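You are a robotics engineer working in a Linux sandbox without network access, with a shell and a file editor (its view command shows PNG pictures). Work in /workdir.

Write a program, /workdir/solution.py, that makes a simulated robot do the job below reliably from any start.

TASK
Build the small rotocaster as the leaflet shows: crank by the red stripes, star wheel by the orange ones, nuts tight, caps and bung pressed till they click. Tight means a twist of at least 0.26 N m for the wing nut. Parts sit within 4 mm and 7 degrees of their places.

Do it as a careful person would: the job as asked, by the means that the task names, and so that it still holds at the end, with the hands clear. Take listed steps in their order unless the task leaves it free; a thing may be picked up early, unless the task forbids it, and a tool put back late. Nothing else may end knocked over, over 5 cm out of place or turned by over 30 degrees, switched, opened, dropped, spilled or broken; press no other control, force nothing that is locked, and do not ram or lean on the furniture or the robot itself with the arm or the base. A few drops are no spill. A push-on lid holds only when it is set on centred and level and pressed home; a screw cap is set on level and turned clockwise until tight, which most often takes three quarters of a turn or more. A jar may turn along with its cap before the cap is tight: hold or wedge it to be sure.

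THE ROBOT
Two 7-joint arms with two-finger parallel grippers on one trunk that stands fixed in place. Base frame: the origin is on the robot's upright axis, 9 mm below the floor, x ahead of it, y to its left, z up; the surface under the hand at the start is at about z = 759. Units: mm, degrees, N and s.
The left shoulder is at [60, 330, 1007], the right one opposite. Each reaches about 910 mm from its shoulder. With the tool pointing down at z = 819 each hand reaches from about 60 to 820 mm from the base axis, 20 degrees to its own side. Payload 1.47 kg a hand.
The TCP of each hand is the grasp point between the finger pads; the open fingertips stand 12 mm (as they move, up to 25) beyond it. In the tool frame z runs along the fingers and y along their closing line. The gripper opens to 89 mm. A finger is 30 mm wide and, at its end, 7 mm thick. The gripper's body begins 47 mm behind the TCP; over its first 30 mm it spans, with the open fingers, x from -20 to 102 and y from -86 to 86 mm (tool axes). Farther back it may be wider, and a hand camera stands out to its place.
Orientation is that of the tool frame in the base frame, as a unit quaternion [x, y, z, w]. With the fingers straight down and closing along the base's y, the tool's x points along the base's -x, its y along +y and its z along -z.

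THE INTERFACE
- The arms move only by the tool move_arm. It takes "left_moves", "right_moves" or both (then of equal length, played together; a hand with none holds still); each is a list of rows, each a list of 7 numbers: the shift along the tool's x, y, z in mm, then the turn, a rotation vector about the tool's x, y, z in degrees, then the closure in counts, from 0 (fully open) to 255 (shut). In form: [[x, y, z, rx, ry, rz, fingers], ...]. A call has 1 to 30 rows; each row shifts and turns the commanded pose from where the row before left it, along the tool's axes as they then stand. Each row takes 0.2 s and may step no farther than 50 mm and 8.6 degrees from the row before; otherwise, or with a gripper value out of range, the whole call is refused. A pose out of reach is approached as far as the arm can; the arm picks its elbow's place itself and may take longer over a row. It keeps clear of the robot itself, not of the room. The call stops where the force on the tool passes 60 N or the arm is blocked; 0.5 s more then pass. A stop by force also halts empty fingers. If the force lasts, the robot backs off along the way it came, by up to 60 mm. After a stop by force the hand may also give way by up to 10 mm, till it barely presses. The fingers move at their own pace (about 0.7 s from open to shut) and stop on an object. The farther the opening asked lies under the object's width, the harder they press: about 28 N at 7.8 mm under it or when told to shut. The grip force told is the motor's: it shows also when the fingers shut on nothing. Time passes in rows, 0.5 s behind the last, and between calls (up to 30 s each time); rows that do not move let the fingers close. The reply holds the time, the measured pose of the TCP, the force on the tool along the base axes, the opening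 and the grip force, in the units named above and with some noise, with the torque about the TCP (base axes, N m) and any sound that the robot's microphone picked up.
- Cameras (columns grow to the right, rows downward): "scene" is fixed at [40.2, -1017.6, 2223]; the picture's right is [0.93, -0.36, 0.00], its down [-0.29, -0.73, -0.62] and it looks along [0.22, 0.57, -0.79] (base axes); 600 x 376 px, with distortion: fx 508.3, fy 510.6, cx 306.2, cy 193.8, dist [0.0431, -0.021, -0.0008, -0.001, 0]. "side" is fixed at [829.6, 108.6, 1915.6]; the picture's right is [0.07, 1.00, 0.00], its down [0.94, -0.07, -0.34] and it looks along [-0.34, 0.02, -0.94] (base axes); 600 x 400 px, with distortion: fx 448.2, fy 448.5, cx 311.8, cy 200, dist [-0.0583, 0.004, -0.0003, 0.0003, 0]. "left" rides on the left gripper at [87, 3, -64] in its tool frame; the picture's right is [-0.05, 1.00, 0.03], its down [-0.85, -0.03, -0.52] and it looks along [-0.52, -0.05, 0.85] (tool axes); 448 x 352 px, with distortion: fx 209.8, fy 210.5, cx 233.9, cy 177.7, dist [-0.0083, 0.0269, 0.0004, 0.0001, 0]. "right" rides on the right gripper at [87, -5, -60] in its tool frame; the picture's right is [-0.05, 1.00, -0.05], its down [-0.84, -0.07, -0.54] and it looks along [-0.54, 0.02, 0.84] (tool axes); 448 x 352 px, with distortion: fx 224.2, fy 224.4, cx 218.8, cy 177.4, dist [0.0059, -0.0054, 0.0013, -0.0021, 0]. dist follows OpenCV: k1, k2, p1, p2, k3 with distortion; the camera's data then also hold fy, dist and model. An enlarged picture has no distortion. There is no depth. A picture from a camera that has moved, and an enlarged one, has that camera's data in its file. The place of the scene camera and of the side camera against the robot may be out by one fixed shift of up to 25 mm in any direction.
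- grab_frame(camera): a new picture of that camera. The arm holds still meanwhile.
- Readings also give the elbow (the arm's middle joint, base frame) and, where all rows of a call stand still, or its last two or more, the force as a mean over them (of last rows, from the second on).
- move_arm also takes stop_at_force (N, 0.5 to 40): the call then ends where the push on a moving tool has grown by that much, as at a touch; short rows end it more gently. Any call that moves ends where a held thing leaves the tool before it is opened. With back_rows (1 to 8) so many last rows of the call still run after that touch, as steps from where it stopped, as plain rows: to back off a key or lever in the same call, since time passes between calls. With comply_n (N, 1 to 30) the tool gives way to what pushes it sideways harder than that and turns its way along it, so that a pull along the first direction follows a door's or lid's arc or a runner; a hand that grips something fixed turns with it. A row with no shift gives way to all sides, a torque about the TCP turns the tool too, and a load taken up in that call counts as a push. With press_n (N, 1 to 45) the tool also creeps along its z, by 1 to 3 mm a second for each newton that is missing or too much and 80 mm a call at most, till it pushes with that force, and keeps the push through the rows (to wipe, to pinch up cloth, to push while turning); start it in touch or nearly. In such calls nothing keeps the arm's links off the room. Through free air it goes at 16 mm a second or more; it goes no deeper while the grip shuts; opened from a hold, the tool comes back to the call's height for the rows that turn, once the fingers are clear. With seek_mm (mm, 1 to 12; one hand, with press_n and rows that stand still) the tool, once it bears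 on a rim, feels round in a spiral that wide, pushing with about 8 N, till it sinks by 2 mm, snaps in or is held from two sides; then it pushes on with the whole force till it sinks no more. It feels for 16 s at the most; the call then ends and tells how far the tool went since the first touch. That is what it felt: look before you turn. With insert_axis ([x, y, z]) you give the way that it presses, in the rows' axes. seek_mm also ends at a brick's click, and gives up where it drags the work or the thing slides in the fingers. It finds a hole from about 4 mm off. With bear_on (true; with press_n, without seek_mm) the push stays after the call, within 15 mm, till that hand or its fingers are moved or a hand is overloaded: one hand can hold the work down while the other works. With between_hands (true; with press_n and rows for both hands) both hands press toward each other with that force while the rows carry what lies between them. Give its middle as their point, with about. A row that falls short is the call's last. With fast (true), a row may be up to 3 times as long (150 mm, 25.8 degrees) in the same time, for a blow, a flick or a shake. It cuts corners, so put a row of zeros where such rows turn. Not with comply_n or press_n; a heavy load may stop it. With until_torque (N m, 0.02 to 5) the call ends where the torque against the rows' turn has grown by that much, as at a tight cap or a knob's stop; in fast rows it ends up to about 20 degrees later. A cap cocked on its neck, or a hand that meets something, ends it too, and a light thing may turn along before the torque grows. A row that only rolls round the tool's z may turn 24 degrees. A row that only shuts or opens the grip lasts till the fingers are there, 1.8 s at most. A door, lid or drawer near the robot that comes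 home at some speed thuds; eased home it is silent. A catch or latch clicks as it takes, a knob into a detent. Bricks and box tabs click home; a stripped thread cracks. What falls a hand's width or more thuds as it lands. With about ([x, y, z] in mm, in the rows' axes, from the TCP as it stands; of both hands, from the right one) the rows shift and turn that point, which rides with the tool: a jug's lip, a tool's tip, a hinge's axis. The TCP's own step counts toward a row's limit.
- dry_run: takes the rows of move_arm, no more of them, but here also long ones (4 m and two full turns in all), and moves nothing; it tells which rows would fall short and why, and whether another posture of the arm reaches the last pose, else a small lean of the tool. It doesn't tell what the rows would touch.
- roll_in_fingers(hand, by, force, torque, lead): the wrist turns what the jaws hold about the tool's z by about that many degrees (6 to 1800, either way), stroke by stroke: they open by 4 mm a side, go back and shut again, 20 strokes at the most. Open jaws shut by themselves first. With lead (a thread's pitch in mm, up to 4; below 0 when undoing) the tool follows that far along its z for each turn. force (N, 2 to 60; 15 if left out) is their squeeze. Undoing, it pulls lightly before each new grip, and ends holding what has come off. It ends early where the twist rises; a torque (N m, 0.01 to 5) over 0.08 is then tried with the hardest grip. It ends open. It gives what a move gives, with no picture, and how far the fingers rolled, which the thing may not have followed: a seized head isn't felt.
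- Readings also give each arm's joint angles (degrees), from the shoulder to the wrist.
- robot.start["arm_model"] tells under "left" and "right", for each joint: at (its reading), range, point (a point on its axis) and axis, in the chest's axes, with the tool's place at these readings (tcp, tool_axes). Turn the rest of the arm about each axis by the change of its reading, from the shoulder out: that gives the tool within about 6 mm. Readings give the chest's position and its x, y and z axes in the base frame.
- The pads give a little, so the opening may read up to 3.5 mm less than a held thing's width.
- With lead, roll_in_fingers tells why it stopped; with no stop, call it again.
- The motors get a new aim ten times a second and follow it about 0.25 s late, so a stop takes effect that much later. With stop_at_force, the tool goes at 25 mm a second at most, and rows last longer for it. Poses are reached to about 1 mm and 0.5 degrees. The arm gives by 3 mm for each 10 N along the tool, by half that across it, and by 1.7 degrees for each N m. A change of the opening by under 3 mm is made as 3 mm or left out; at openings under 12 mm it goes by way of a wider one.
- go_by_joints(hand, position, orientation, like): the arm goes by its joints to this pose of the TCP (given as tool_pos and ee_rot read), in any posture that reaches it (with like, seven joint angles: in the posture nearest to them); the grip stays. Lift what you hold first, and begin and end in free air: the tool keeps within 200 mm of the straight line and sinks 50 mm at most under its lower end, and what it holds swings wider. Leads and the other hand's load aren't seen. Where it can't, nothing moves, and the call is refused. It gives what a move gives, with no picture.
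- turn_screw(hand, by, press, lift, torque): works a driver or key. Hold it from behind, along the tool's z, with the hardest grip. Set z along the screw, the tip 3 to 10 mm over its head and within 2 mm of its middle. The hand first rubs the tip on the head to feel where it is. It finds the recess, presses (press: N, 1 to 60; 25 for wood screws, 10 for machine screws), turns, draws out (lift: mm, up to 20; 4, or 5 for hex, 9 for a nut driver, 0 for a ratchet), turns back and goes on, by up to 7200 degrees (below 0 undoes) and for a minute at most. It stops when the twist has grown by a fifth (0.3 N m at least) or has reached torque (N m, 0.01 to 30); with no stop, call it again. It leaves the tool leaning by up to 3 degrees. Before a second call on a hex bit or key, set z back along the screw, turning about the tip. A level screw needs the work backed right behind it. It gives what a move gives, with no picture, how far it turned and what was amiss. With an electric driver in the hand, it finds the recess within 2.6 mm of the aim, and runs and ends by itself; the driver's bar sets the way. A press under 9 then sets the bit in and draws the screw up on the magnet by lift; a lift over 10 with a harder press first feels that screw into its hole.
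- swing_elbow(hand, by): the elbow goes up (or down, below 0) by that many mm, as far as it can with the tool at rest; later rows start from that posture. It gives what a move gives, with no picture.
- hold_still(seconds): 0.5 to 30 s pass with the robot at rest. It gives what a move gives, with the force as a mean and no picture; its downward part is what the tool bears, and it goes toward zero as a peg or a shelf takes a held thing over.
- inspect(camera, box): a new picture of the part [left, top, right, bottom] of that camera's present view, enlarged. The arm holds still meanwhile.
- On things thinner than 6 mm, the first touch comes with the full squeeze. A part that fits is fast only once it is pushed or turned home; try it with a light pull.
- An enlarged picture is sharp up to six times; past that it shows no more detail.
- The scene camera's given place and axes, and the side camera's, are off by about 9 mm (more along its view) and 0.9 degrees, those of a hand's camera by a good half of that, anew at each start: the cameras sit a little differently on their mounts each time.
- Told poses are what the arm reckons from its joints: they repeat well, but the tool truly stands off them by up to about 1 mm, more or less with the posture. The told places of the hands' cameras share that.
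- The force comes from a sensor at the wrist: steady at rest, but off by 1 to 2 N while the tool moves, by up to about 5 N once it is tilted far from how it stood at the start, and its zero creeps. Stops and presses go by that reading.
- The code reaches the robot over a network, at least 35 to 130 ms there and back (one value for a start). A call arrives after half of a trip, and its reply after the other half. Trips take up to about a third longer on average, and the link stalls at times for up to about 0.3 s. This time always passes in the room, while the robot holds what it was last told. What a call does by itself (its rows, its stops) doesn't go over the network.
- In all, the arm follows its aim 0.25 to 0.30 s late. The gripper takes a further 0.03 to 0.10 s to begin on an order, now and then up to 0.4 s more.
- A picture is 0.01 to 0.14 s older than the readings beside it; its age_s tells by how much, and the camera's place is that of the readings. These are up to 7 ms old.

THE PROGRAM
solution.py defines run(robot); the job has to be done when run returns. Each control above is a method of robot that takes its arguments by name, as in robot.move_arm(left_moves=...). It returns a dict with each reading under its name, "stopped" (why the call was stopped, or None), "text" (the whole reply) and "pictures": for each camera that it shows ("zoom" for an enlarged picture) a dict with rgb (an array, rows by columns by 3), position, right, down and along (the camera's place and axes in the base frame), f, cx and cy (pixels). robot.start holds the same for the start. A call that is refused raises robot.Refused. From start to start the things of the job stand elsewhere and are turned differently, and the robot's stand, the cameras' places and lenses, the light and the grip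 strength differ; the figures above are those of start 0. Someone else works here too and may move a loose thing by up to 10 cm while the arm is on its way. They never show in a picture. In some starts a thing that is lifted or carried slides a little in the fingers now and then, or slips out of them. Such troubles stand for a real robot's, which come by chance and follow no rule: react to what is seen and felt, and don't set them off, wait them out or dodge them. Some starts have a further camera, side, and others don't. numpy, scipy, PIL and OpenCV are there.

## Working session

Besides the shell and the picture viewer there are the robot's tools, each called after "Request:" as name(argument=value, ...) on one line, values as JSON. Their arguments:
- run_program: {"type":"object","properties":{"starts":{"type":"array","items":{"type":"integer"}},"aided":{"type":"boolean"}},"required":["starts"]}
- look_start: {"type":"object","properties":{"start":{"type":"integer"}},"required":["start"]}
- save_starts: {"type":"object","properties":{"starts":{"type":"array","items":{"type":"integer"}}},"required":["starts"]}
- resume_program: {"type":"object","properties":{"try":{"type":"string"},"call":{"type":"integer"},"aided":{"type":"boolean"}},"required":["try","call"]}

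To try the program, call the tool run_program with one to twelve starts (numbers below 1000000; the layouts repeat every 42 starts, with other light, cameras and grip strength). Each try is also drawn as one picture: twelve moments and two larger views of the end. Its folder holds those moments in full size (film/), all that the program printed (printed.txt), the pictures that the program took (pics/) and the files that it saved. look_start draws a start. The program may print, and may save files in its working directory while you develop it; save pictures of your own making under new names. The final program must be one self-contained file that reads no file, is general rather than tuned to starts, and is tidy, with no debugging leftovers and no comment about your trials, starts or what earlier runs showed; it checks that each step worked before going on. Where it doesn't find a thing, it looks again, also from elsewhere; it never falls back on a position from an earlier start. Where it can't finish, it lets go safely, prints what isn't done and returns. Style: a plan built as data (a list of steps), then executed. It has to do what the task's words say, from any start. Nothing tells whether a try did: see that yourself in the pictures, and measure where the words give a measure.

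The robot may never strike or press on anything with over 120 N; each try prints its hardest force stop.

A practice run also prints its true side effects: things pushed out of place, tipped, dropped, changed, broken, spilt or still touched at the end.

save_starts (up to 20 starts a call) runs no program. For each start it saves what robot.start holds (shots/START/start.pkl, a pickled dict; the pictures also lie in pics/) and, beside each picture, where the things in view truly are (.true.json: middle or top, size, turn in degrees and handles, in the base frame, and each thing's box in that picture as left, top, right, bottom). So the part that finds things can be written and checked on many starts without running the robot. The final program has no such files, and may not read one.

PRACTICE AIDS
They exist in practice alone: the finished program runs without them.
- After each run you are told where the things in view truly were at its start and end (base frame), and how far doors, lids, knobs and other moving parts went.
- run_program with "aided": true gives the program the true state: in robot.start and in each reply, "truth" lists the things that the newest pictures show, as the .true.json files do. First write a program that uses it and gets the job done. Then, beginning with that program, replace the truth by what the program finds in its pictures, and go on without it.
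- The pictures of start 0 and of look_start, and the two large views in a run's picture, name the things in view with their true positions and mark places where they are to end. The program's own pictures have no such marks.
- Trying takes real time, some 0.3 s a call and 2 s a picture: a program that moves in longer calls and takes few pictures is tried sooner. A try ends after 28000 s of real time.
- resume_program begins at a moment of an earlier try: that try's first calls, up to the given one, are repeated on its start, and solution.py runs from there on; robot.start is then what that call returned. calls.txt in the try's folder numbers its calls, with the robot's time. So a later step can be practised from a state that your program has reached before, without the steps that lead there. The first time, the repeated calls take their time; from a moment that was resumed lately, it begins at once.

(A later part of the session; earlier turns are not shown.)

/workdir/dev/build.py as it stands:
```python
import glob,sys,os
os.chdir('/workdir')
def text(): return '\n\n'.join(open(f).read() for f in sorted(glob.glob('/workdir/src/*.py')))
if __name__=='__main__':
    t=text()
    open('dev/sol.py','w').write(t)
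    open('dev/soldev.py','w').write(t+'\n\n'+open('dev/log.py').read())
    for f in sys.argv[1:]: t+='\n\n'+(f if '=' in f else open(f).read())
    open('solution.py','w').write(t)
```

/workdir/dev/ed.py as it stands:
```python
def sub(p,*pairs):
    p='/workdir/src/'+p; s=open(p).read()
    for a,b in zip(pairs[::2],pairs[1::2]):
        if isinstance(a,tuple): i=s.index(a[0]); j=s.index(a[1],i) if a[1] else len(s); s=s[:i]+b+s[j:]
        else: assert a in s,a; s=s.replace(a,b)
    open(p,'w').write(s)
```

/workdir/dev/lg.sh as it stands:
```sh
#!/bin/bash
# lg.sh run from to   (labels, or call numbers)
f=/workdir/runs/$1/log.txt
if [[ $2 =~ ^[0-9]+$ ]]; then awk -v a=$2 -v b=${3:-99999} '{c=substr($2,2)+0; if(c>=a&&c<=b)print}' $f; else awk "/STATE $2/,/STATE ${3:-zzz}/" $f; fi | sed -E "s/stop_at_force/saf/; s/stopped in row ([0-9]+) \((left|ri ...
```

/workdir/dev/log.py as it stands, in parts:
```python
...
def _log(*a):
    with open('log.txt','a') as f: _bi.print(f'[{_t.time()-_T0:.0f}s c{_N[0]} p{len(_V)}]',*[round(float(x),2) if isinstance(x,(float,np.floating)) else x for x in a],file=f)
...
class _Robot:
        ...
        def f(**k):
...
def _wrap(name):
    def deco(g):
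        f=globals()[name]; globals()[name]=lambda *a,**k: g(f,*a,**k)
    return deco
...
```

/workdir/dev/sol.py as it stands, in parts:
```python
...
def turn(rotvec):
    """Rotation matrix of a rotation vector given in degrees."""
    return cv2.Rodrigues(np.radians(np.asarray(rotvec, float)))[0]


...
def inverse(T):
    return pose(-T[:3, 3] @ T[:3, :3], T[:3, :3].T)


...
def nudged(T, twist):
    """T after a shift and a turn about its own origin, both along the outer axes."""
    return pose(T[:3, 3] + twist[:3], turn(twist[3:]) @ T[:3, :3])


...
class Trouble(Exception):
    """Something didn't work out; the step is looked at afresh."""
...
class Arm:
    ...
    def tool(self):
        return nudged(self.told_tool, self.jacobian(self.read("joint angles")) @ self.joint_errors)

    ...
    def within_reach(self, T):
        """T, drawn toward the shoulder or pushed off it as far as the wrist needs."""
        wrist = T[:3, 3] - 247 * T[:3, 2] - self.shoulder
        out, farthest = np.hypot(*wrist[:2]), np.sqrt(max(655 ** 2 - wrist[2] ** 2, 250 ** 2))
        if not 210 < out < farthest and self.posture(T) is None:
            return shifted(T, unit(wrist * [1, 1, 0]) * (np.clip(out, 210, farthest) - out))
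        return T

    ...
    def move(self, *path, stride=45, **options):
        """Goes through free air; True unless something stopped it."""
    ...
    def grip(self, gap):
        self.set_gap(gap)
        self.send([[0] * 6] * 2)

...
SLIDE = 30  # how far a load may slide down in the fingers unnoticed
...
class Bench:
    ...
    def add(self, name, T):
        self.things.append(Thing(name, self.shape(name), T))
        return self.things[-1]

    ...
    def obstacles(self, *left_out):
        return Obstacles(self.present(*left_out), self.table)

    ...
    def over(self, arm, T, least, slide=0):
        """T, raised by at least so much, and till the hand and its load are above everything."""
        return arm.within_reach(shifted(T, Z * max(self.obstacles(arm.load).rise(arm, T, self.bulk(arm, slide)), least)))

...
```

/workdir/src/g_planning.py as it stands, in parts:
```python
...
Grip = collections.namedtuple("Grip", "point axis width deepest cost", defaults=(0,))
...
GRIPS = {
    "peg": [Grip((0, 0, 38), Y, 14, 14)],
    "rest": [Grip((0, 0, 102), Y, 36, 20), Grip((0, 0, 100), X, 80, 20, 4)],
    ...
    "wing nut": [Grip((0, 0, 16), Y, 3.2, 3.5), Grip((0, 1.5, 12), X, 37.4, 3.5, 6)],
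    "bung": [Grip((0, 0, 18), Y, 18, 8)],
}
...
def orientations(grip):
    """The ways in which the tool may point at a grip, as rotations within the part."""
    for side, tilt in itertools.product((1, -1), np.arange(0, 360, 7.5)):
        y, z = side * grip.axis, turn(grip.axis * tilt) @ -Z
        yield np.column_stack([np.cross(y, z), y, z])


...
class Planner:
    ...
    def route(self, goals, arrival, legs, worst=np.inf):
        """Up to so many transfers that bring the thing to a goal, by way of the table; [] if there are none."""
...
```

```bash
cd /workdir/dev && python3 - <<'E'
from ed import sub
sub('g_planning.py',
'''    "peg": [Grip((0, 0, 38), Y, 14, 14)],''','''    "peg": [Grip((0, 0, 38), Y, 14, 14), Grip((0, 0, 23.6), Z, 47.2, 3.5, 6)],''',
'''    "bung": [Grip((0, 0, 18), Y, 18, 8)],''','''    "bung": [Grip((0, 0, 18), Y, 18, 8), Grip((0, 0, 10.6), Z, 31.2, 5.5, 6)],''',
'''turn(grip.axis * tilt) @ -Z''','''turn(grip.axis * tilt) @ (X if grip.axis[2] else -Z)''')
E
cat > drop.py <<'E'
_DROPPED=set(); DROP=0.5
@_wrap('insert')
def _(f,b,step,tr):
    rnd=np.random.default_rng(int(abs(tr.goal[:3,3]).sum()*100))
    if step.label not in _DROPPED:
        _DROPPED.add(step.label)
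        p={'wing nut':1,'bung':1,'outer frame':.4,'inner frame':.4}.get(step.part,DROP)
        if rnd.uniform()<p:
            arm=tr.arm; th=arm.load
            path=b.route(arm,b.over(arm,tr.goal@inverse(arm.hold),45,SLIDE),b.obstacles(th))
            n=1+int(rnd.uniform(0,.5)*len(path))
            while n>1 and np.linalg.norm((path[n-1]-b.placed['board'].pose)[:2,3])<190: n-=1
            arm.move(*path[:n])
            arm.move(arm.within_reach(nudged(arm.aim,[0,0,30,*rnd.normal(0,25 if step.part=='wing nut' else 8,2).clip(-30,30),0])))
            _log('DROP',th.name,(arm.tool@arm.hold)[:3,3].round())
            arm.load=None; th.pose,th.astray=arm.tool@arm.hold,True
            arm.grip(min(arm.gap+6,88)); arm.grip(min(arm.gap+6,88))
            raise Trouble(f'the {th.name} was dropped')
    return f(b,step,tr)
E
cd .. && python3 dev/build.py dev/log.py dev/drop.py "_LIMIT=14000" && cd dev && python3 plan_odd.py 44 bung peg; cd .. ; dev/lg.sh 031_start48 1070 1090 | cut -c1-200;  dev/lg.sh 031_start48 586 612 | grep -v go_b | cut -c1-200; dev/lg.sh 031_start46 425 470 | grep -v go_b | cut -c1-200
```

```text
44 peg X:r23(52,38)[3s]
44 bung X:r7(0,0)>r19(52,38)>r1(0,0)[26s] Z-:NONE[ 621. -158.][61s]
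[c1070 p175] go_b r
[c1074 p175] r {saf: 4} TOUCH [428. 25.1 995.8] F [.2 -.6 1.3] M [.07 .03 .02] g .0
[c1075 p175] r {p12} [429. 26.3 994.4] F [-.5 -.6 12.8] M [-.02 .08 .02] g .0
[c1076 p175] r {p20} [428.9 26.5 994.3] F [-1.4 -2.8 19.7] M [-.03 .11 .01] g .0
[c1077 p175] r {p28} [429.1 26.7 994.2] F [-3.1 -4.5 28.1] M [-.11 .18 .01] g .0
[c1078 p175] r {p36} [428.7 26.1 994.] F [-4.6 -5.9 36.8] M [-.09 .24 .02] g .0
[c1079 p175] r {p45} [428.5 25.7 993.8] F [-6. -6.3 45.9] M [-.13 .3 .02] g .0
[c1080 p175] r {p45} stopped in row 5 (right hand): the force on the tool passed its limit at 64 N (the readings are from after the {heard: snap} [427.4 24.5 988.8] F [. -.8 1.9] M [.03 .05 .02] g .0
[c1081 p175] r {p1} [427.5 24.5 988.8] F [. -.6 1.8] M [-.01 .04 .02] g .0
[c1086 p176] host upper mould [.3 .1 -.3] [. .1 .] sup .96
[c1086 p176] CHECK [-.3 . -.2 -.4 2.5 .]
[c1088 p176] (state)
[c1089 p176] go_b r
[c1090 p176] PRINT The rotocaster is built.
[c1090 p176] == STATE end
[c1090 p176] PRINT real 2327 cpu 183 pics 176
[c589 p111] examine crank .61 [281.1 -580.2 760.1] [. -.01 1.]
[c589 p111] take crank right 4.88 [8, 7] w 18.57 [281. -580. 760.]
[c592 p112] sight crank [.1 -. -.] [. . .3] sup .74
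[c596 p112] PRINT crank: the fingers missed the crank
[c598 p112] (state)
[c598 p112] take crank right 6.88 [8, 7] w 18.57 [281. -580. 760.]
[c601 p113] sight crank [5.3 -.7 -.7] [-.4 -. -3.3] sup .14
[c601 p113] PRINT crank: the crank isnt where it was
[c603 p113] (state)
[c611 p116] cand crank False (0.59, [244, -660, 761])
[c611 p116] take crank right 4.27 [8, 7] w 18.57 [253. -623. 761.]
[c429 p89] hand black cap [1.2 .3 -2.2] [. -3.9 .] sup .95
[c430 p90] sight outer frame [-.4 -.1 .3] [.2 . .2] sup .84
[c434 p91] hand black cap [.3 .2 -.2] [-. -. .1] sup .91
[c434 p91] host outer frame [-.5 -.5 .] [-.1 -.1 -.1] sup .88
[c436 p91] l {saf: 3} TOUCH [524.7 269.6 920.2] F [. .8 .4] M [-.08 .01 -.02] g 37.9
[c437 p91] l {p5} [525.2 269.5 920.] F [-1.4 .8 5.7] M [-.23 .05 -.08] g 37.9
[c437 p91] SHORT 2.85
[c438 p91] l {p1} [525.2 269.5 920.2] F [.1 .5 .5] M [-.07 . -.02] g 37.9
[c440 p92] hand black cap [-.2 .1 .1] [-. -.1 .] sup .9
[c440 p92] host outer frame [-.5 -.7 .2] [-.2 -. -.1] sup .81
[c440 p92] (state)
[c444 p93] host outer frame [-.3 -.4 .4] [-.1 -.1 -.1] sup .69
[c451 p96] examine black cap .5 [526.5 248.7 904.5] [.01 .12 .99]
[c451 p96] PRINT orange-side frame cap: the black cap doesnt sit in its place
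[c453 p96] (state)
[c459 p99] take black cap left 1.42 [7, 0] w 37.55 [526. 249. 904.]
[c462 p100] sight black cap [.2 -.3 .] [-. -. .] sup .88
[c467 p100] DRAW fast False
```

Request:
run_program(starts=[43,45,47,53,54,55])

```text
start 43: the program ran to its end; ended at 2172 s after 1298 calls; force stops 0; side effects: rc frame cap1 on the floor; picture: runs/032_start43/film.png
truly, at the start (base frame, mm): caster base board middle [493.0, 49.0, 780.0], turned -176.0 degrees; upright middle [761.0, -223.0, 842.0], turned 167.0 degrees; frame rest middle [283.0, 529.0, 821.0], turned -141.0 degrees; upright middle [747.0, -286.0, 842.0], turned 167.0 degrees; frame rest middle [384.0, 608.0, 821.0], turned 81.0 degrees; striker peg middle [276.0, -259.0, 782.0], turned -90.0 degrees; outer frame middle [629.0, 454.0, 772.0], turned -178.0 degrees; inner frame middle [355.0, 375.0, 794.0], turned 16.0 degrees; star wheel middle [733.0, -350.0, 800.0], turned 77.0 degrees; crank middle [433.0, -187.0, 767.0], turned -134.0 degrees; lower mould half middle [478.0, -514.0, 772.0], turned 158.0 degrees; upper mould half middle [659.0, -547.0, 769.0], turned 8.0 degrees; clamp batten middle [371.0, -364.0, 763.0], turned -169.0 degrees; black bearing cap middle [562.0, -234.0, 768.0], turned -59.0 degrees; black bearing cap middle [335.0, -277.0, 765.0], turned 166.0 degrees; blue bearing cap middle [627.0, -267.0, 765.0], turned -7.0 degrees
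truly, at the end (base frame, mm): caster base board middle [494.0, 49.0, 780.0], turned -176.0 degrees; upright middle [354.0, 40.0, 843.0], turned 94.0 degrees; frame rest middle [498.0, -24.0, 831.0], turned -176.0 degrees; upright middle [633.0, 57.0, 843.0], turned -86.0 degrees; frame rest middle [489.0, 122.0, 831.0], turned -176.0 degrees; striker peg middle [470.0, 47.0, 790.0], turned -164.0 degrees; outer frame middle [482.0, 48.0, 910.0], turned -176.0 degrees; inner frame middle [492.0, 59.0, 932.0], turned -176.0 degrees; star wheel middle [733.0, -350.0, 800.0], turned 77.0 degrees; crank middle [433.0, -187.0, 767.0], turned -134.0 degrees; lower mould half middle [478.0, -514.0, 772.0], turned 158.0 degrees; upper mould half middle [659.0, -547.0, 769.0], turned 8.0 degrees; clamp batten middle [370.0, -365.0, 763.0], turned -170.0 degrees; black bearing cap middle [633.0, 57.0, 922.0], turned -87.0 degrees; black bearing cap middle [354.0, 40.0, 922.0], turned 92.0 degrees; blue bearing cap middle [488.0, 132.0, 922.0], turned 4.0 degrees
c78 peg: the peg was dropped
c220 red-side upright: the upright was dropped
c277 plain-side upright: the upright was dropped
c442 outer frame: the outer frame was dropped
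c529 red-side upright's cap: the black cap was dropped
c659 plain-side upright's cap: the black cap was dropped
c701 plain-side upright's cap: the black cap isn't where it was
c719 plain-side upright's cap: the black cap isn't where it was
c860 orange-side frame cap: the blue cap was dropped
c972 plain-side frame cap: the blue cap was dropped
c1066 plain-side frame cap: no blue cap lies so that it can be taken
c1110 plain-side frame cap: no blue cap lies so that it can be taken
c1154 plain-side frame cap: no blue cap lies so that it can be taken
c1198 plain-side frame cap: no blue cap lies so that it can be taken
c1242 plain-side frame cap: no blue cap lies so that it can be taken
c1286 plain-side frame cap: no blue cap lies so that it can be taken
c1289 Not done: plain-side frame cap, crank, star wheel, lower mould, upper mould, batten, first wing nut, second wing nut, bung
c1289 real 2609 cpu 344 pics 315

start 45: the program ran to its end; ended at 2263 s after 1071 calls; force stops 0; side effects: rc stand cap1 on the floor; picture: runs/032_start45/film.png
truly, at the start (base frame, mm): caster base board middle [459.0, 39.0, 764.0], turned -7.0 degrees; upright middle [691.0, -285.0, 818.0], turned 175.0 degrees; frame rest middle [305.0, 370.0, 799.0], turned -97.0 degrees; upright middle [685.0, -341.0, 818.0], turned 175.0 degrees; frame rest middle [455.0, 379.0, 799.0], turned 126.0 degrees; striker peg middle [536.0, -431.0, 766.0], turned 38.0 degrees; outer frame middle [700.0, 437.0, 757.0], turned 63.0 degrees; inner frame middle [464.0, 249.0, 776.0], turned 85.0 degrees; star wheel middle [771.0, -408.0, 764.0], turned 103.0 degrees; crank middle [489.0, -181.0, 752.0], turned 95.0 degrees; lower mould half middle [380.0, -652.0, 757.0], turned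 37.0 degrees; upper mould half middle [721.0, -121.0, 754.0], turned -43.0 degrees; clamp batten middle [480.0, -285.0, 749.0], turned -98.0 degrees; black bearing cap middle [396.0, -306.0, 751.0], turned 133.0 degrees; black bearing cap middle [553.0, -369.0, 751.0], turned 22.0 degrees; blue bearing cap middle [605.0, -403.0, 753.0], turned -93.0 degrees
truly, at the end (base frame, mm): caster base board middle [459.0, 39.0, 764.0], turned -7.0 degrees; upright middle [579.0, 25.0, 819.0], turned 83.0 degrees; frame rest middle [466.0, 102.0, 808.0], turned 173.0 degrees; upright middle [338.0, 53.0, 819.0], turned -97.0 degrees; frame rest middle [452.0, -25.0, 808.0], turned -7.0 degrees; outer frame middle [469.0, 38.0, 876.0], turned -7.0 degrees; inner frame middle [458.0, 31.0, 895.0], turned -7.0 degrees; star wheel middle [771.0, -408.0, 764.0], turned 103.0 degrees; crank middle [489.0, -181.0, 752.0], turned 95.0 degrees; lower mould half middle [380.0, -652.0, 757.0], turned 37.0 degrees; upper mould half middle [721.0, -121.0, 754.0], turned -43.0 degrees; clamp batten middle [480.0, -285.0, 749.0], turned -98.0 degrees; black bearing cap middle [579.0, 25.0, 887.0], turned -97.0 degrees; black bearing cap middle [-76.0, -832.0, 1.0], turned 131.0 degrees; blue bearing cap middle [605.0, -403.0, 753.0], turned -93.0 degrees; blue bearing cap middle [584.0, -497.0, 751.0], turned -113.0 degrees
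c333 red-side upright's cap: the black cap has slipped out of the fingers
c398 red-side upright's cap: the black cap was dropped
c529 red-side upright's cap: the black cap isn't where it was
c753 plain-side upright's cap: no black cap lies so that it can be taken
c823 plain-side upright's cap: no black cap lies so that it can be taken
c867 plain-side upright's cap: no black cap lies so that it can be taken
c911 plain-side upright's cap: no black cap lies so that it can be taken
c961 plain-side upright's cap: no black cap lies so that it can be taken
c1011 plain-side upright's cap: no black cap lies so that it can be taken
c1062 plain-side upright's cap: no black cap lies so that it can be taken
c1065 Not done: plain-side upright's cap, orange-side frame cap, plain-side frame cap, crank, star wheel, lower mould, upper mould, batten, first wing nut, second wing nut, bung
c1065 real 2972 cpu 742 pics 346

start 47: the program ran to its end; ended at 1796 s after 793 calls; force stops 0; side effects: none; picture: runs/032_start47/film.png
truly, at the start (base frame, mm): caster base board middle [527.0, 69.0, 774.0], turned -103.0 degrees; upright middle [705.0, -199.0, 830.0], turned -178.0 degrees; frame rest middle [360.0, 587.0, 811.0], turned 93.0 degrees; upright middle [708.0, -257.0, 830.0], turned -178.0 degrees; frame rest middle [462.0, 592.0, 811.0], turned 164.0 degrees; striker peg middle [467.0, -423.0, 776.0], turned -9.0 degrees; outer frame middle [763.0, 518.0, 767.0], turned 110.0 degrees; inner frame middle [377.0, 336.0, 787.0], turned -126.0 degrees; star wheel middle [710.0, -316.0, 792.0], turned 92.0 degrees; crank middle [290.0, -422.0, 762.0], turned -116.0 degrees; lower mould half middle [358.0, -497.0, 766.0], turned -64.0 degrees; upper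 mould half middle [521.0, -328.0, 764.0], turned 61.0 degrees; clamp batten middle [333.0, -306.0, 758.0], turned -1.0 degrees; blue bearing cap middle [430.0, -280.0, 760.0], turned 109.0 degrees; blue bearing cap middle [340.0, -120.0, 760.0], turned 102.0 degrees; black bearing cap middle [476.0, -216.0, 760.0], turned -51.0 degrees
truly, at the end (base frame, mm): caster base board middle [527.0, 69.0, 774.0], turned -103.0 degrees; upright middle [499.0, -54.0, 831.0], turned 167.0 degrees; frame rest middle [592.0, 54.0, 819.0], turned -104.0 degrees; upright middle [463.0, -279.0, 761.0], turned -58.0 degrees; frame rest middle [464.0, 84.0, 819.0], turned 77.0 degrees; striker peg middle [523.0, 48.0, 783.0], turned 10.0 degrees; outer frame middle [776.0, 525.0, 767.0], turned 108.0 degrees; inner frame middle [377.0, 336.0, 787.0], turned -126.0 degrees; star wheel middle [710.0, -316.0, 792.0], turned 92.0 degrees; crank middle [290.0, -422.0, 762.0], turned -116.0 degrees; lower mould half middle [354.0, -501.0, 766.0], turned -59.0 degrees; upper mould half middle [536.0, -306.0, 764.0], turned 39.0 degrees; clamp batten middle [333.0, -306.0, 758.0], turned -1.0 degrees; blue bearing cap middle [406.0, -247.0, 760.0], turned 119.0 degrees; blue bearing cap middle [340.0, -120.0, 760.0], turned 102.0 degrees; black bearing cap middle [470.0, -194.0, 760.0], turned -34.0 degrees
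c74 peg: the peg was dropped
c145 orange-side rest: the rest was dropped
c228 plain-side rest: the rest was dropped
c290 red-side upright: the upright was dropped
c343 plain-side upright: no upright lies so that it can be taken
c356 plain-side upright: no upright lies so that it can be taken
c499 plain-side upright: no upright lies so that it can be taken
c533 plain-side upright: no upright lies so that it can be taken
c688 plain-side upright: no upright lies so that it can be taken
c755 plain-side upright: no upright lies so that it can be taken
c790 plain-side upright: no upright lies so that it can be taken
c793 Not done: plain-side upright, outer frame, inner frame, red-side upright's cap, plain-side upright's cap, orange-side frame cap, plain-side frame cap, crank, star wheel, lower mould, upper mould, batten, first wing nut, second wing nut, bung
c793 real 2463 cpu 666 pics 285

start 53: the program ran to its end; ended at 1883 s after 836 calls; force stops 0; side effects: none; picture: runs/032_start53/film.png
truly, at the start (base frame, mm): caster base board middle [496.0, 43.0, 776.0], turned 168.0 degrees; upright middle [658.0, -297.0, 836.0], turned -157.0 degrees; frame rest middle [597.0, 473.0, 815.0], turned 131.0 degrees; upright middle [682.0, -355.0, 836.0], turned -157.0 degrees; frame rest middle [451.0, 535.0, 815.0], turned 109.0 degrees; striker peg middle [350.0, -419.0, 778.0], turned -48.0 degrees; outer frame middle [782.0, 416.0, 768.0], turned -124.0 degrees; inner frame middle [404.0, 327.0, 789.0], turned -42.0 degrees; star wheel middle [800.0, -409.0, 776.0], turned 164.0 degrees; crank middle [484.0, -509.0, 762.0], turned 15.0 degrees; lower mould half middle [570.0, -597.0, 767.0], turned 16.0 degrees; upper mould half middle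 [510.0, -154.0, 764.0], turned -25.0 degrees; clamp batten middle [311.0, -213.0, 758.0], turned -94.0 degrees; blue bearing cap middle [514.0, -350.0, 760.0], turned 83.0 degrees; blue bearing cap middle [800.0, -539.0, 760.0], turned 84.0 degrees; black bearing cap middle [576.0, -404.0, 760.0], turned 6.0 degrees
truly, at the end (base frame, mm): caster base board middle [496.0, 43.0, 776.0], turned 168.0 degrees; upright middle [536.0, -439.0, 780.0], turned -133.0 degrees; frame rest middle [481.0, -28.0, 825.0], turned 168.0 degrees; upright middle [361.0, 70.0, 837.0], turned -102.0 degrees; frame rest middle [510.0, 113.0, 825.0], turned 169.0 degrees; striker peg middle [473.0, 47.0, 785.0], turned -174.0 degrees; outer frame middle [788.0, 417.0, 768.0], turned -122.0 degrees; inner frame middle [404.0, 327.0, 789.0], turned -42.0 degrees; star wheel middle [800.0, -409.0, 776.0], turned 164.0 degrees; crank middle [484.0, -509.0, 762.0], turned 15.0 degrees; lower mould half middle [570.0, -597.0, 767.0], turned 16.0 degrees; upper mould half middle [510.0, -154.0, 764.0], turned -25.0 degrees; clamp batten middle [311.0, -213.0, 758.0], turned -94.0 degrees; blue bearing cap middle [474.0, -331.0, 760.0], turned 33.0 degrees; blue bearing cap middle [800.0, -539.0, 760.0], turned 84.0 degrees; black bearing cap middle [529.0, -364.0, 760.0], turned 47.0 degrees
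c141 plain-side rest: the rest was dropped
c174 plain-side rest: the left arm was held up on its way
c186 plain-side rest: the left arm was held up on its way
c284 plain-side upright: the upright was dropped
c441 plain-side upright: no upright lies so that it can be taken
c508 plain-side upright: no upright lies so that it can be taken
c577 plain-side upright: no upright lies so that it can be taken
c647 plain-side upright: no upright lies so that it can be taken
c717 plain-side upright: no upright lies so that it can be taken
c787 plain-side upright: no upright lies so that it can be taken
c790 Not done: plain-side upright, outer frame, inner frame, red-side upright's cap, plain-side upright's cap, orange-side frame cap, plain-side frame cap, crank, star wheel, lower mould, upper mould, batten, first wing nut, second wing nut, bung
c790 real 2623 cpu 757 pics 291

start 54: the program ran to its end; ended at 716 s after 251 calls; force stops 0; side effects: none; picture: runs/032_start54/film.png
truly, at the start (base frame, mm): caster base board middle [543.0, -115.0, 763.0], turned 53.0 degrees; upright middle [699.0, -402.0, 821.0], turned 157.0 degrees; frame rest middle [363.0, 376.0, 801.0], turned 57.0 degrees; upright middle [675.0, -458.0, 821.0], turned 157.0 degrees; frame rest middle [527.0, 490.0, 801.0], turned 9.0 degrees; striker peg middle [286.0, -272.0, 765.0], turned 30.0 degrees; outer frame middle [862.0, 297.0, 755.0], turned -145.0 degrees; inner frame middle [557.0, 266.0, 776.0], turned -108.0 degrees; star wheel middle [730.0, -559.0, 763.0], turned -73.0 degrees; crank middle [315.0, -619.0, 750.0], turned 37.0 degrees; lower mould half middle [391.0, -570.0, 755.0], turned 46.0 degrees; upper mould half middle [461.0, -383.0, 752.0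], turned 87.0 degrees; clamp batten middle [392.0, -375.0, 746.0], turned -83.0 degrees; black bearing cap middle [541.0, -406.0, 748.0], turned -92.0 degrees; black bearing cap middle [574.0, -432.0, 751.0], turned -107.0 degrees; blue bearing cap middle [484.0, -517.0, 748.0], turned -105.0 degrees
truly, at the end (base frame, mm): caster base board middle [543.0, -115.0, 763.0], turned 53.0 degrees; upright middle [699.0, -402.0, 821.0], turned 157.0 degrees; frame rest middle [363.0, 376.0, 801.0], turned 57.0 degrees; upright middle [675.0, -458.0, 821.0], turned 157.0 degrees; frame rest middle [527.0, 490.0, 801.0], turned 9.0 degrees; striker peg middle [265.0, -225.0, 748.0], turned 37.0 degrees; outer frame middle [862.0, 297.0, 755.0], turned -145.0 degrees; inner frame middle [557.0, 266.0, 776.0], turned -108.0 degrees; star wheel middle [730.0, -559.0, 763.0], turned -73.0 degrees; crank middle [315.0, -619.0, 750.0], turned 37.0 degrees; lower mould half middle [391.0, -570.0, 755.0], turned 46.0 degrees; upper mould half middle [461.0, -383.0, 752.0], turned 87.0 degrees; clamp batten middle [392.0, -375.0, 746.0], turned -83.0 degrees; black bearing cap middle [541.0, -406.0, 748.0], turned -92.0 degrees; black bearing cap middle [574.0, -432.0, 751.0], turned -107.0 degrees; blue bearing cap middle [484.0, -517.0, 748.0], turned -105.0 degrees
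c112 peg: the peg was dropped
c132 peg: no peg lies so that it can be taken
c159 peg: the peg isn't where it was
c212 peg: the fingers missed the peg
c224 peg: the fingers missed the peg
c238 peg: the fingers missed the peg
c247 peg: the fingers missed the peg
c251 Not done: peg, orange-side rest, plain-side rest, red-side upright, plain-side upright, outer frame, inner frame, red-side upright's cap, plain-side upright's cap, orange-side frame cap, plain-side frame cap, crank, star wheel, lower mould, upper mould, batten, first wing nut, second wing nut, bung
c251 real 1051 cpu 364 pics 86

start 55: the program ran to its end; ended at 1706 s after 777 calls; force stops 0; side effects: none; picture: runs/032_start55/film.png
truly, at the start (base frame, mm): caster base board middle [621.0, 60.0, 769.0], turned 95.0 degrees; upright middle [762.0, -288.0, 829.0], turned -7.0 degrees; frame rest middle [500.0, 333.0, 808.0], turned -151.0 degrees; upright middle [754.0, -349.0, 829.0], turned 173.0 degrees; frame rest middle [352.0, 511.0, 808.0], turned -26.0 degrees; striker peg middle [374.0, -531.0, 771.0], turned -136.0 degrees; outer frame middle [794.0, 411.0, 761.0], turned 31.0 degrees; inner frame middle [358.0, 325.0, 783.0], turned -179.0 degrees; star wheel middle [602.0, -386.0, 769.0], turned -32.0 degrees; crank middle [479.0, -431.0, 756.0], turned -162.0 degrees; lower mould half middle [388.0, -397.0, 761.0], turned 93.0 degrees; upper mould half middle [541.0, -530.0, 758.0], turned 70.0 degrees; clamp batten middle [389.0, -130.0, 752.0], turned 41.0 degrees; black bearing cap middle [633.0, -471.0, 754.0], turned 77.0 degrees; black bearing cap middle [466.0, -257.0, 754.0], turned -50.0 degrees; blue bearing cap middle [559.0, -422.0, 757.0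], turned -91.0 degrees
truly, at the end (base frame, mm): caster base board middle [621.0, 60.0, 769.0], turned 95.0 degrees; upright middle [952.0, -307.0, 755.0], turned -125.0 degrees; frame rest middle [551.0, 53.0, 818.0], turned -85.0 degrees; upright middle [609.0, 194.0, 830.0], turned -175.0 degrees; frame rest middle [691.0, 66.0, 818.0], turned -85.0 degrees; striker peg middle [619.0, 82.0, 779.0], turned 169.0 degrees; outer frame middle [801.0, 414.0, 761.0], turned 33.0 degrees; inner frame middle [358.0, 325.0, 783.0], turned -179.0 degrees; star wheel middle [602.0, -385.0, 769.0], turned -33.0 degrees; crank middle [479.0, -431.0, 756.0], turned -162.0 degrees; lower mould half middle [388.0, -397.0, 761.0], turned 93.0 degrees; upper mould half middle [541.0, -530.0, 758.0], turned 70.0 degrees; clamp batten middle [389.0, -130.0, 752.0], turned 41.0 degrees; black bearing cap middle [633.0, -471.0, 754.0], turned 77.0 degrees; black bearing cap middle [466.0, -257.0, 754.0], turned -50.0 degrees; blue bearing cap middle [559.0, -422.0, 757.0], turned -91.0 degrees
c76 peg: the peg was dropped
c157 orange-side rest: the rest was dropped
c215 plain-side rest: the rest was dropped
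c280 red-side upright: the upright was dropped
c327 plain-side upright: no upright lies so that it can be taken
c342 plain-side upright: no upright lies so that it can be taken
c397 plain-side upright: no upright lies so that it can be taken
c555 plain-side upright: no upright lies so that it can be taken
c679 plain-side upright: no upright lies so that it can be taken
c723 plain-side upright: no upright lies so that it can be taken
c774 plain-side upright: no upright lies so that it can be taken
c777 Not done: plain-side upright, outer frame, inner frame, red-side upright's cap, plain-side upright's cap, orange-side frame cap, plain-side frame cap, crank, star wheel, lower mould, upper mould, batten, first wing nut, second wing nut, bung
c777 real 2246 cpu 539 pics 285
```

```bash
cd /workdir && grep -h "DROP" runs/032_*/log.txt | sed 's/\[[0-9]*s /[/' | paste -sd' ' | fold -w 220; for a in "47 288 360" "53 140 200" "53 284 300" "53 355 445" "55 278 345"; do set -- $a; echo == $a; dev/lg.sh 032_start$1 $2 $3 | grep -v "go_b . *$\|(state)\|host\|hand \|{p\|saf\|CHECK\|SHORT" | cut -c1-200; done
```

```text
[c76 p27] DROP peg [ 366. -151.  878.] [c218 p56] DROP upright [ 613. -311.  918.] [c275 p68] DROP upright [ 561. -396.  890.] [c440 p88] DROP outer frame [649. 407. 931.] [c527 p104] DROP black cap [ 545. -162.  907.] [
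c657 p123] DROP black cap [ 384. -136.  889.] [c858 p157] DROP blue cap [ 369. -107.  989.] [c970 p172] DROP blue cap [ 384. -113.  908.] [c396 p79] DROP black cap [ 359. -141.  847.] [c72 p27] DROP peg [ 498. -367.  873
.] [c143 p41] DROP rest [485. 412. 880.] [c226 p56] DROP rest [333. -17. 876.] [c288 p69] DROP upright [ 568. -221.  995.] [c139 p39] DROP rest [596. 327. 891.] [c282 p61] DROP upright [ 641. -303.  879.] [c110 p44] DROP
 peg [ 288. -261.  871.] [c74 p27] DROP peg [ 604. -367.  889.] [c155 p42] DROP rest [549. 321. 870.] [c213 p55] DROP rest [670. 305. 906.] [c278 p68] DROP upright [ 780. -280.  871.]
== 47 288 360
[c288 p69] DROP upright [568. -221. 995.]
[c289 p69] r {} {heard: thud, thud} [574.9 -211.3 1120.4] F [.3 .1 -.4] M [-.01 .06 -.01] g 19.9
[c290 p69] PRINT red-side upright: the upright was dropped
[c299 p72] cand upright False (0.44, [705, -200, 761]) (0.24, [489, -259, 753]) (0.23, [496, -251, 753]) (0.22, [511, -295, 753])
[c299 p72] cand blue cap False (0.75, [398, -253, 760]) (0.5, [414, -244, 760]) (0.4, [408, -239, 753])
[c299 p72] cand upright True (0.63, [522, -244, 761]) (0.44, [705, -200, 761]) (0.33, [400, -299, 761]) (0.22, [426, -291, 753])
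[c303 p74] examine upright .73 [462.8 -279.6 760.6] [. 1. -.]
[c303 p74] take upright right .29 [0, 0] w 14.47 [706. -199. 829.]
[c306 p75] sight upright [-.9 -.1 .] [. -. .3] sup .89
[c314 p77] sight board [-.3 . -.] [. -. -.] sup .9
[c343 p81] == STATE plain-side upright
[c343 p81] PRINT plain-side upright: no upright lies so that it can be taken
[c352 p84] cand upright False (0.29, [488, -247, 753]) (0.26, [495, -259, 753]) (0.23, [467, -276, 753]) (0.22, [466, -288, 753])
[c352 p84] cand black cap False (0.74, [475, -186, 760]) (0.74, [475, -186, 760]) (0.73, [475, -186, 760]) (0.5, [461, -209, 760])
[c352 p84] cand upright True (0.37, [521, -244, 761]) (0.32, [403, -294, 761]) (0.29, [488, -247, 753]) (0.29, [453, -279, 761])
[c356 p86] examine upright .72 [463. -279.8 760.7] [. 1. -.]
[c356 p86] PRINT plain-side upright: no upright lies so that it can be taken
== 53 140 200
[c140 p39] l {} {heard: thud} [614.7 361. 993.8] F [-.3 -.1 -.4] M [-.02 -.01 -.01] g 44.4
[c141 p39] PRINT plain-side rest: the rest was dropped
[c150 p42] cand rest False (0.27, [667, 233, 753]) (0.23, [665, 194, 753]) (0.23, [656, 235, 753]) (0.22, [663, 192, 753])
[c150 p42] cand rest True (0.72, [634, 210, 771]) (0.3, [640, 231, 771]) (0.24, [749, 247, 794])
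[c156 p45] examine rest .78 [696.3 209.6 771.] [. 1. -.]
[c156 p45] take rest left 20.76 [52, 38] w 83.94 [696. 210. 771.]
[c160 p46] sight rest [.7 -.3 .9] [-. . .] sup .92
[c169 p46] REFUSED go_by_joints it found no way there; nothing moved
[c169 p46] REFUSED go_by_joints it found no way there; nothing moved
[c170 p46] REFUSED go_by_joints it found no way there; nothing moved
[c170 p46] REFUSED go_by_joints it found no way there; nothing moved
[c170 p46] REFUSED go_by_joints it found no way there; nothing moved
[c170 p46] REFUSED go_by_joints it found no way there; nothing moved
[c170 p46] REFUSED go_by_joints it found no way there; nothing moved
[c170 p46] REFUSED go_by_joints it found no way there; nothing moved
[c170 p46] REFUSED go_by_joints it found no way there; nothing moved
[c174 p46] PRINT plain-side rest: the left arm was held up on its way
[c176 p46] set_down [585. 250. 759.]
[c176 p46] REFUSED go_by_joints it found no way there; nothing moved
[c176 p46] REFUSED go_by_joints it found no way there; nothing moved
[c176 p46] REFUSED go_by_joints it found no way there; nothing moved
[c176 p46] REFUSED go_by_joints it found no way there; nothing moved
[c176 p46] REFUSED go_by_joints it found no way there; nothing moved
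[c176 p46] REFUSED go_by_joints it found no way there; nothing moved
[c177 p46] REFUSED go_by_joints it found no way there; nothing moved
[c177 p46] REFUSED go_by_joints it found no way there; nothing moved
[c177 p46] REFUSED go_by_joints it found no way there; nothing moved
[c177 p46] REFUSED go_by_joints it found no way there; nothing moved
[c177 p46] REFUSED go_by_joints it found no way there; nothing moved
[c177 p46] REFUSED go_by_joints it found no way there; nothing moved
[c177 p46] REFUSED go_by_joints it found no way there; nothing moved
[c180 p46] REFUSED go_by_joints it found no way there; nothing moved
[c180 p46] REFUSED go_by_joints it found no way there; nothing moved
[c180 p46] REFUSED go_by_joints it found no way there; nothing moved
[c180 p46] REFUSED go_by_joints it found no way there; nothing moved
[c180 p46] REFUSED go_by_joints it found no way there; nothing moved
[c180 p46] REFUSED go_by_joints it found no way there; nothing moved
[c180 p46] REFUSED go_by_joints it found no way there; nothing moved
[c181 p46] REFUSED go_by_joints it found no way there; nothing moved
[c181 p46] REFUSED go_by_joints it found no way there; nothing moved
[c181 p46] REFUSED go_by_joints it found no way there; nothing moved
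[c186 p46] PRINT plain-side rest: the left arm was held up on its way
[c188 p46] set_down [585. 250. 759.]
[c188 p46] REFUSED go_by_joints it found no way there; nothing moved
[c188 p46] REFUSED go_by_joints it found no way there; nothing moved
[c188 p46] REFUSED go_by_joints it found no way there; nothing moved
[c188 p46] REFUSED go_by_joints it found no way there; nothing moved
[c188 p46] REFUSED go_by_joints it found no way there; nothing moved
[c188 p46] REFUSED go_by_joints it found no way there; nothing moved
[c188 p46] REFUSED go_by_joints it found no way there; nothing moved
[c188 p46] REFUSED go_by_joints it found no way there; nothing moved
[c188 p46] REFUSED go_by_joints it found no way there; nothing moved
[c188 p46] REFUSED go_by_joints it found no way there; nothing moved
[c188 p46] REFUSED go_by_joints it found no way there; nothing moved
[c188 p46] REFUSED go_by_joints it found no way there; nothing moved
[c188 p46] REFUSED go_by_joints it found no way there; nothing moved
[c188 p46] REFUSED go_by_joints it found no way there; nothing moved
[c198 p47] take rest left 1.74 [0, 0] w 37.77 [585. 250. 815.]
== 53 284 300
[c284 p61] PRINT plain-side upright: the upright was dropped
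[c293 p64] cand upright False (0.26, [566, -410, 753]) (0.25, [567, -408, 753]) (0.24, [561, -390, 753]) (0.23, [569, -374, 753])
[c293 p64] cand black cap False (0.62, [522, -355, 760]) (0.62, [522, -355, 760]) (0.37, [532, -364, 753]) (0.36, [543, -372, 760])
[c293 p64] cand upright True (0.26, [566, -410, 753]) (0.25, [603, -407, 760]) (0.25, [651, -76, 783]) (0.25, [641, -110, 783])
[c299 p67] examine upright .15 [554.7 -404.7 831.8] [-.14 .15 .98]
== 53 355 445
[c360 p96] cand upright False (0.31, [565, -409, 753]) (0.25, [684, -356, 761]) (0.21, [566, -413, 753]) (0.21, [578, -412, 753])
[c360 p96] cand upright True (0.31, [565, -409, 753]) (0.25, [684, -356, 761]) (0.25, [656, -71, 783]) (0.23, [385, 152, 775])
[c366 p99] examine upright .17 [693.2 -345.5 823.5] [.77 .54 .34]
[c373 p102] examine upright .15 [382.4 186.2 836.8] [-.58 -.41 .71]
[c373 p102] cand upright True (0.0, [683, -353, 761]) (0.0, [658, -295, 761])
[c394 p112] cand upright False (0.2, [655, -290, 761]) (0.17, [683, -353, 761]) (0.16, [568, -409, 753]) (0.15, [558, -395, 753])
[c394 p112] cand upright True (0.21, [320, -1, 783]) (0.2, [657, 130, 783]) (0.2, [372, -8, 775]) (0.2, [655, -290, 761])
[c400 p115] examine upright .07 [394.2 -25.2 778.9] [-.35 .93 .13]
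[c406 p118] examine upright .15 [653. 50.6 774.4] [.33 -.94 -.]
[c428 p128] cand upright False (0.22, [657, -292, 761]) (0.19, [567, -407, 753]) (0.17, [683, -356, 761]) (0.16, [528, -427, 753])
[c428 p128] cand upright True (0.22, [657, -292, 761]) (0.21, [610, -96, 783]) (0.2, [629, 35, 775]) (0.2, [644, -6, 775])
[c435 p131] examine upright .07 [651.8 -292.1 821.7] [-.43 .67 .61]
[c441 p134] examine upright .18 [637.3 -23.5 770.5] [.17 .99 -.02]
[c441 p134] PRINT plain-side upright: no upright lies so that it can be taken
[c443 p134] cand upright True (0.0, [683, -353, 761]) (0.0, [658, -295, 761])
== 55 278 345
[c278 p68] DROP upright [780. -280. 871.]
[c280 p68] PRINT red-side upright: the upright was dropped
[c289 p71] cand upright False (0.2, [875, -249, 747]) (0.2, [875, -257, 747]) (0.19, [876, -259, 747]) (0.19, [871, -248, 747])
[c289 p71] cand upright True (0.63, [891, -265, 754]) (0.33, [1019, -323, 754]) (0.3, [997, -363, 754]) (0.19, [754, -350, 755])
[c297 p74] examine upright .74 [951.8 -307. 754.3] [.02 1. -.]
[c297 p74] take upright right 7.63 [30, 30] w 15.51 [754. -349. 828.]
[c301 p75] sight upright [-.1 -.3 -.] [-. . .1] sup .88
[c310 p77] sight board [1.5 .1 .9] [.1 -. -.1] sup .82
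[c327 p80] == STATE plain-side upright
[c327 p80] PRINT plain-side upright: no upright lies so that it can be taken
[c336 p83] cand upright False (0.28, [904, -300, 747]) (0.23, [1066, -215, 747]) (0.22, [901, -298, 747]) (0.14, [890, -268, 747])
[c336 p83] cand upright True (0.37, [891, -264, 754]) (0.31, [1014, -325, 754]) (0.31, [993, -365, 754]) (0.28, [904, -300, 747])
[c342 p86] examine upright .74 [951.9 -307. 754.4] [.01 1. .]
[c342 p86] PRINT plain-side upright: no upright lies so that it can be taken
```

```bash
cd /workdir && dev/lg.sh 032_start54 70 251 | grep -v "go_b . *$\|(state)" | cut -c1-200
```

```text
[c71 p29] examine peg .18 [412.5 -158.6 768.1] [.99 -.13 -.05]
[c92 p39] cand peg True (0.36, [287, -271, 741]) (0.35, [287, -271, 741]) (0.25, [385, -153, 769]) (0.24, [425, -99, 769])
[c97 p41] examine peg .52 [285.7 -271.7 765.] [. . -1.]
[c97 p41] surveyed 1.01 741.19 []
[c99 p42] blue [5.95 46.87]
[c99 p42] leaflet (black cap, blue cap)
[c100 p43] == STATE peg
[c100 p43] take peg right 7.09 [8, 8] w 14.1 [286. -272. 765.]
[c103 p44] sight peg [.1 . .] [-.6 . 4.3] sup .9
[c110 p44] DROP peg [288. -261. 871.]
[c111 p44] r {} {heard: thud, thud} [299.6 -263.2 929.8] F [. -.3 .3] M [.04 -.01 -.02] g 19.9
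[c112 p44] PRINT peg: the peg was dropped
[c119 p46] cand bung False (0.57, [627, -570, 769])
[c119 p46] cand peg False (0.21, [264, -218, 741]) (0.12, [280, -250, 741])
[c119 p46] cand peg True (0.42, [537, 39, 769]) (0.38, [476, -270, 762]) (0.37, [250, -207, 748]) (0.35, [644, -46, 769])
[c125 p49] examine peg .27 [550.3 21.4 769.4] [.21 -.98 -.]
[c129 p51] examine peg .37 [471.2 -256.5 781.4] [-.68 .73 .]
[c129 p51] take peg right 10.46 [6, 7] w 47.55 [471. -257. 781.]
[c132 p52] sight peg [6.8 -.4 -.7] [-. . -.1] sup .59
[c132 p52] PRINT peg: no peg lies so that it can be taken
[c141 p55] cand peg False (0.23, [274, -240, 741]) (0.13, [285, -212, 741])
[c141 p55] cand peg True (0.35, [540, -197, 769]) (0.29, [255, -203, 748]) (0.27, [254, -203, 748]) (0.26, [455, -83, 769])
[c147 p58] examine peg .18 [574.2 -220. 769.8] [-.06 .81 -.58]
[c155 p61] examine peg .41 [265.1 -225.7 748.5] [.88 .47 .01]
[c155 p61] take peg right 27.68 [38, 53] w 14.1 [265. -226. 748.]
[c159 p62] sight peg [. . -.] [. . .] sup .0
[c159 p62] PRINT peg: the peg isnt where it was
[c166 p64] cand peg False (0.21, [273, -239, 741]) (0.16, [261, -223, 741])
[c166 p64] cand peg True (0.34, [653, -50, 769]) (0.34, [474, -271, 762]) (0.32, [614, -90, 769]) (0.32, [473, -273, 769])
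[c172 p67] examine peg .19 [671.6 -69.1 768.4] [.08 -1. .01]
[c176 p69] examine peg .28 [482.1 -264.7 782.2] [.7 -.71 -.04]
[c197 p79] cand peg False (0.21, [268, -233, 741]) (0.14, [261, -223, 741]) (0.1, [280, -224, 741])
[c197 p79] cand peg True (0.31, [475, -267, 769]) (0.27, [651, -53, 769]) (0.24, [409, -223, 769]) (0.21, [268, -233, 741])
[c202 p81] examine peg .43 [440. -239.4 768.2] [1. .04 .01]
[c202 p81] take peg right 9.34 [2, 0] w 47.55 [440. -239. 768.]
[c205 p82] sight peg [2.7 -5. -.1] [-. . -.3] sup .76
[c212 p82] PRINT peg: the fingers missed the peg
[c214 p82] take peg left 10.21 [2, 0] w 47.55 [438. -234. 768.]
[c219 p83] sight peg [4.4 1.5 .2] [-. . .8] sup .7
[c224 p83] PRINT peg: the fingers missed the peg
[c226 p83] take peg left 11.26 [2, 0] w 47.55 [434. -237. 768.]
[c229 p84] sight peg [6.2 .9 -.2] [-. . -.8] sup .82
[c229 p84] take peg left 12.04 [2, 0] w 47.55 [438. -233. 768.]
[c231 p85] sight peg [.2 .7 -.] [-. . -.1] sup .89
[c238 p85] PRINT peg: the fingers missed the peg
[c240 p85] take peg left 12.23 [2, 0] w 47.55 [439. -233. 768.]
[c243 p86] sight peg [6.2 1.4 .2] [-. . 1.1] sup .7
[c247 p86] PRINT peg: the fingers missed the peg
[c251 p86] PRINT Not done: peg, orange-side rest, plain-side rest, red-side upright, plain-side upright, outer frame, inner frame, red-side uprights cap, plain-side uprights cap, orange-side frame cap
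[c251 p86] == STATE end
[c251 p86] PRINT real 1051 cpu 364 pics 86
```

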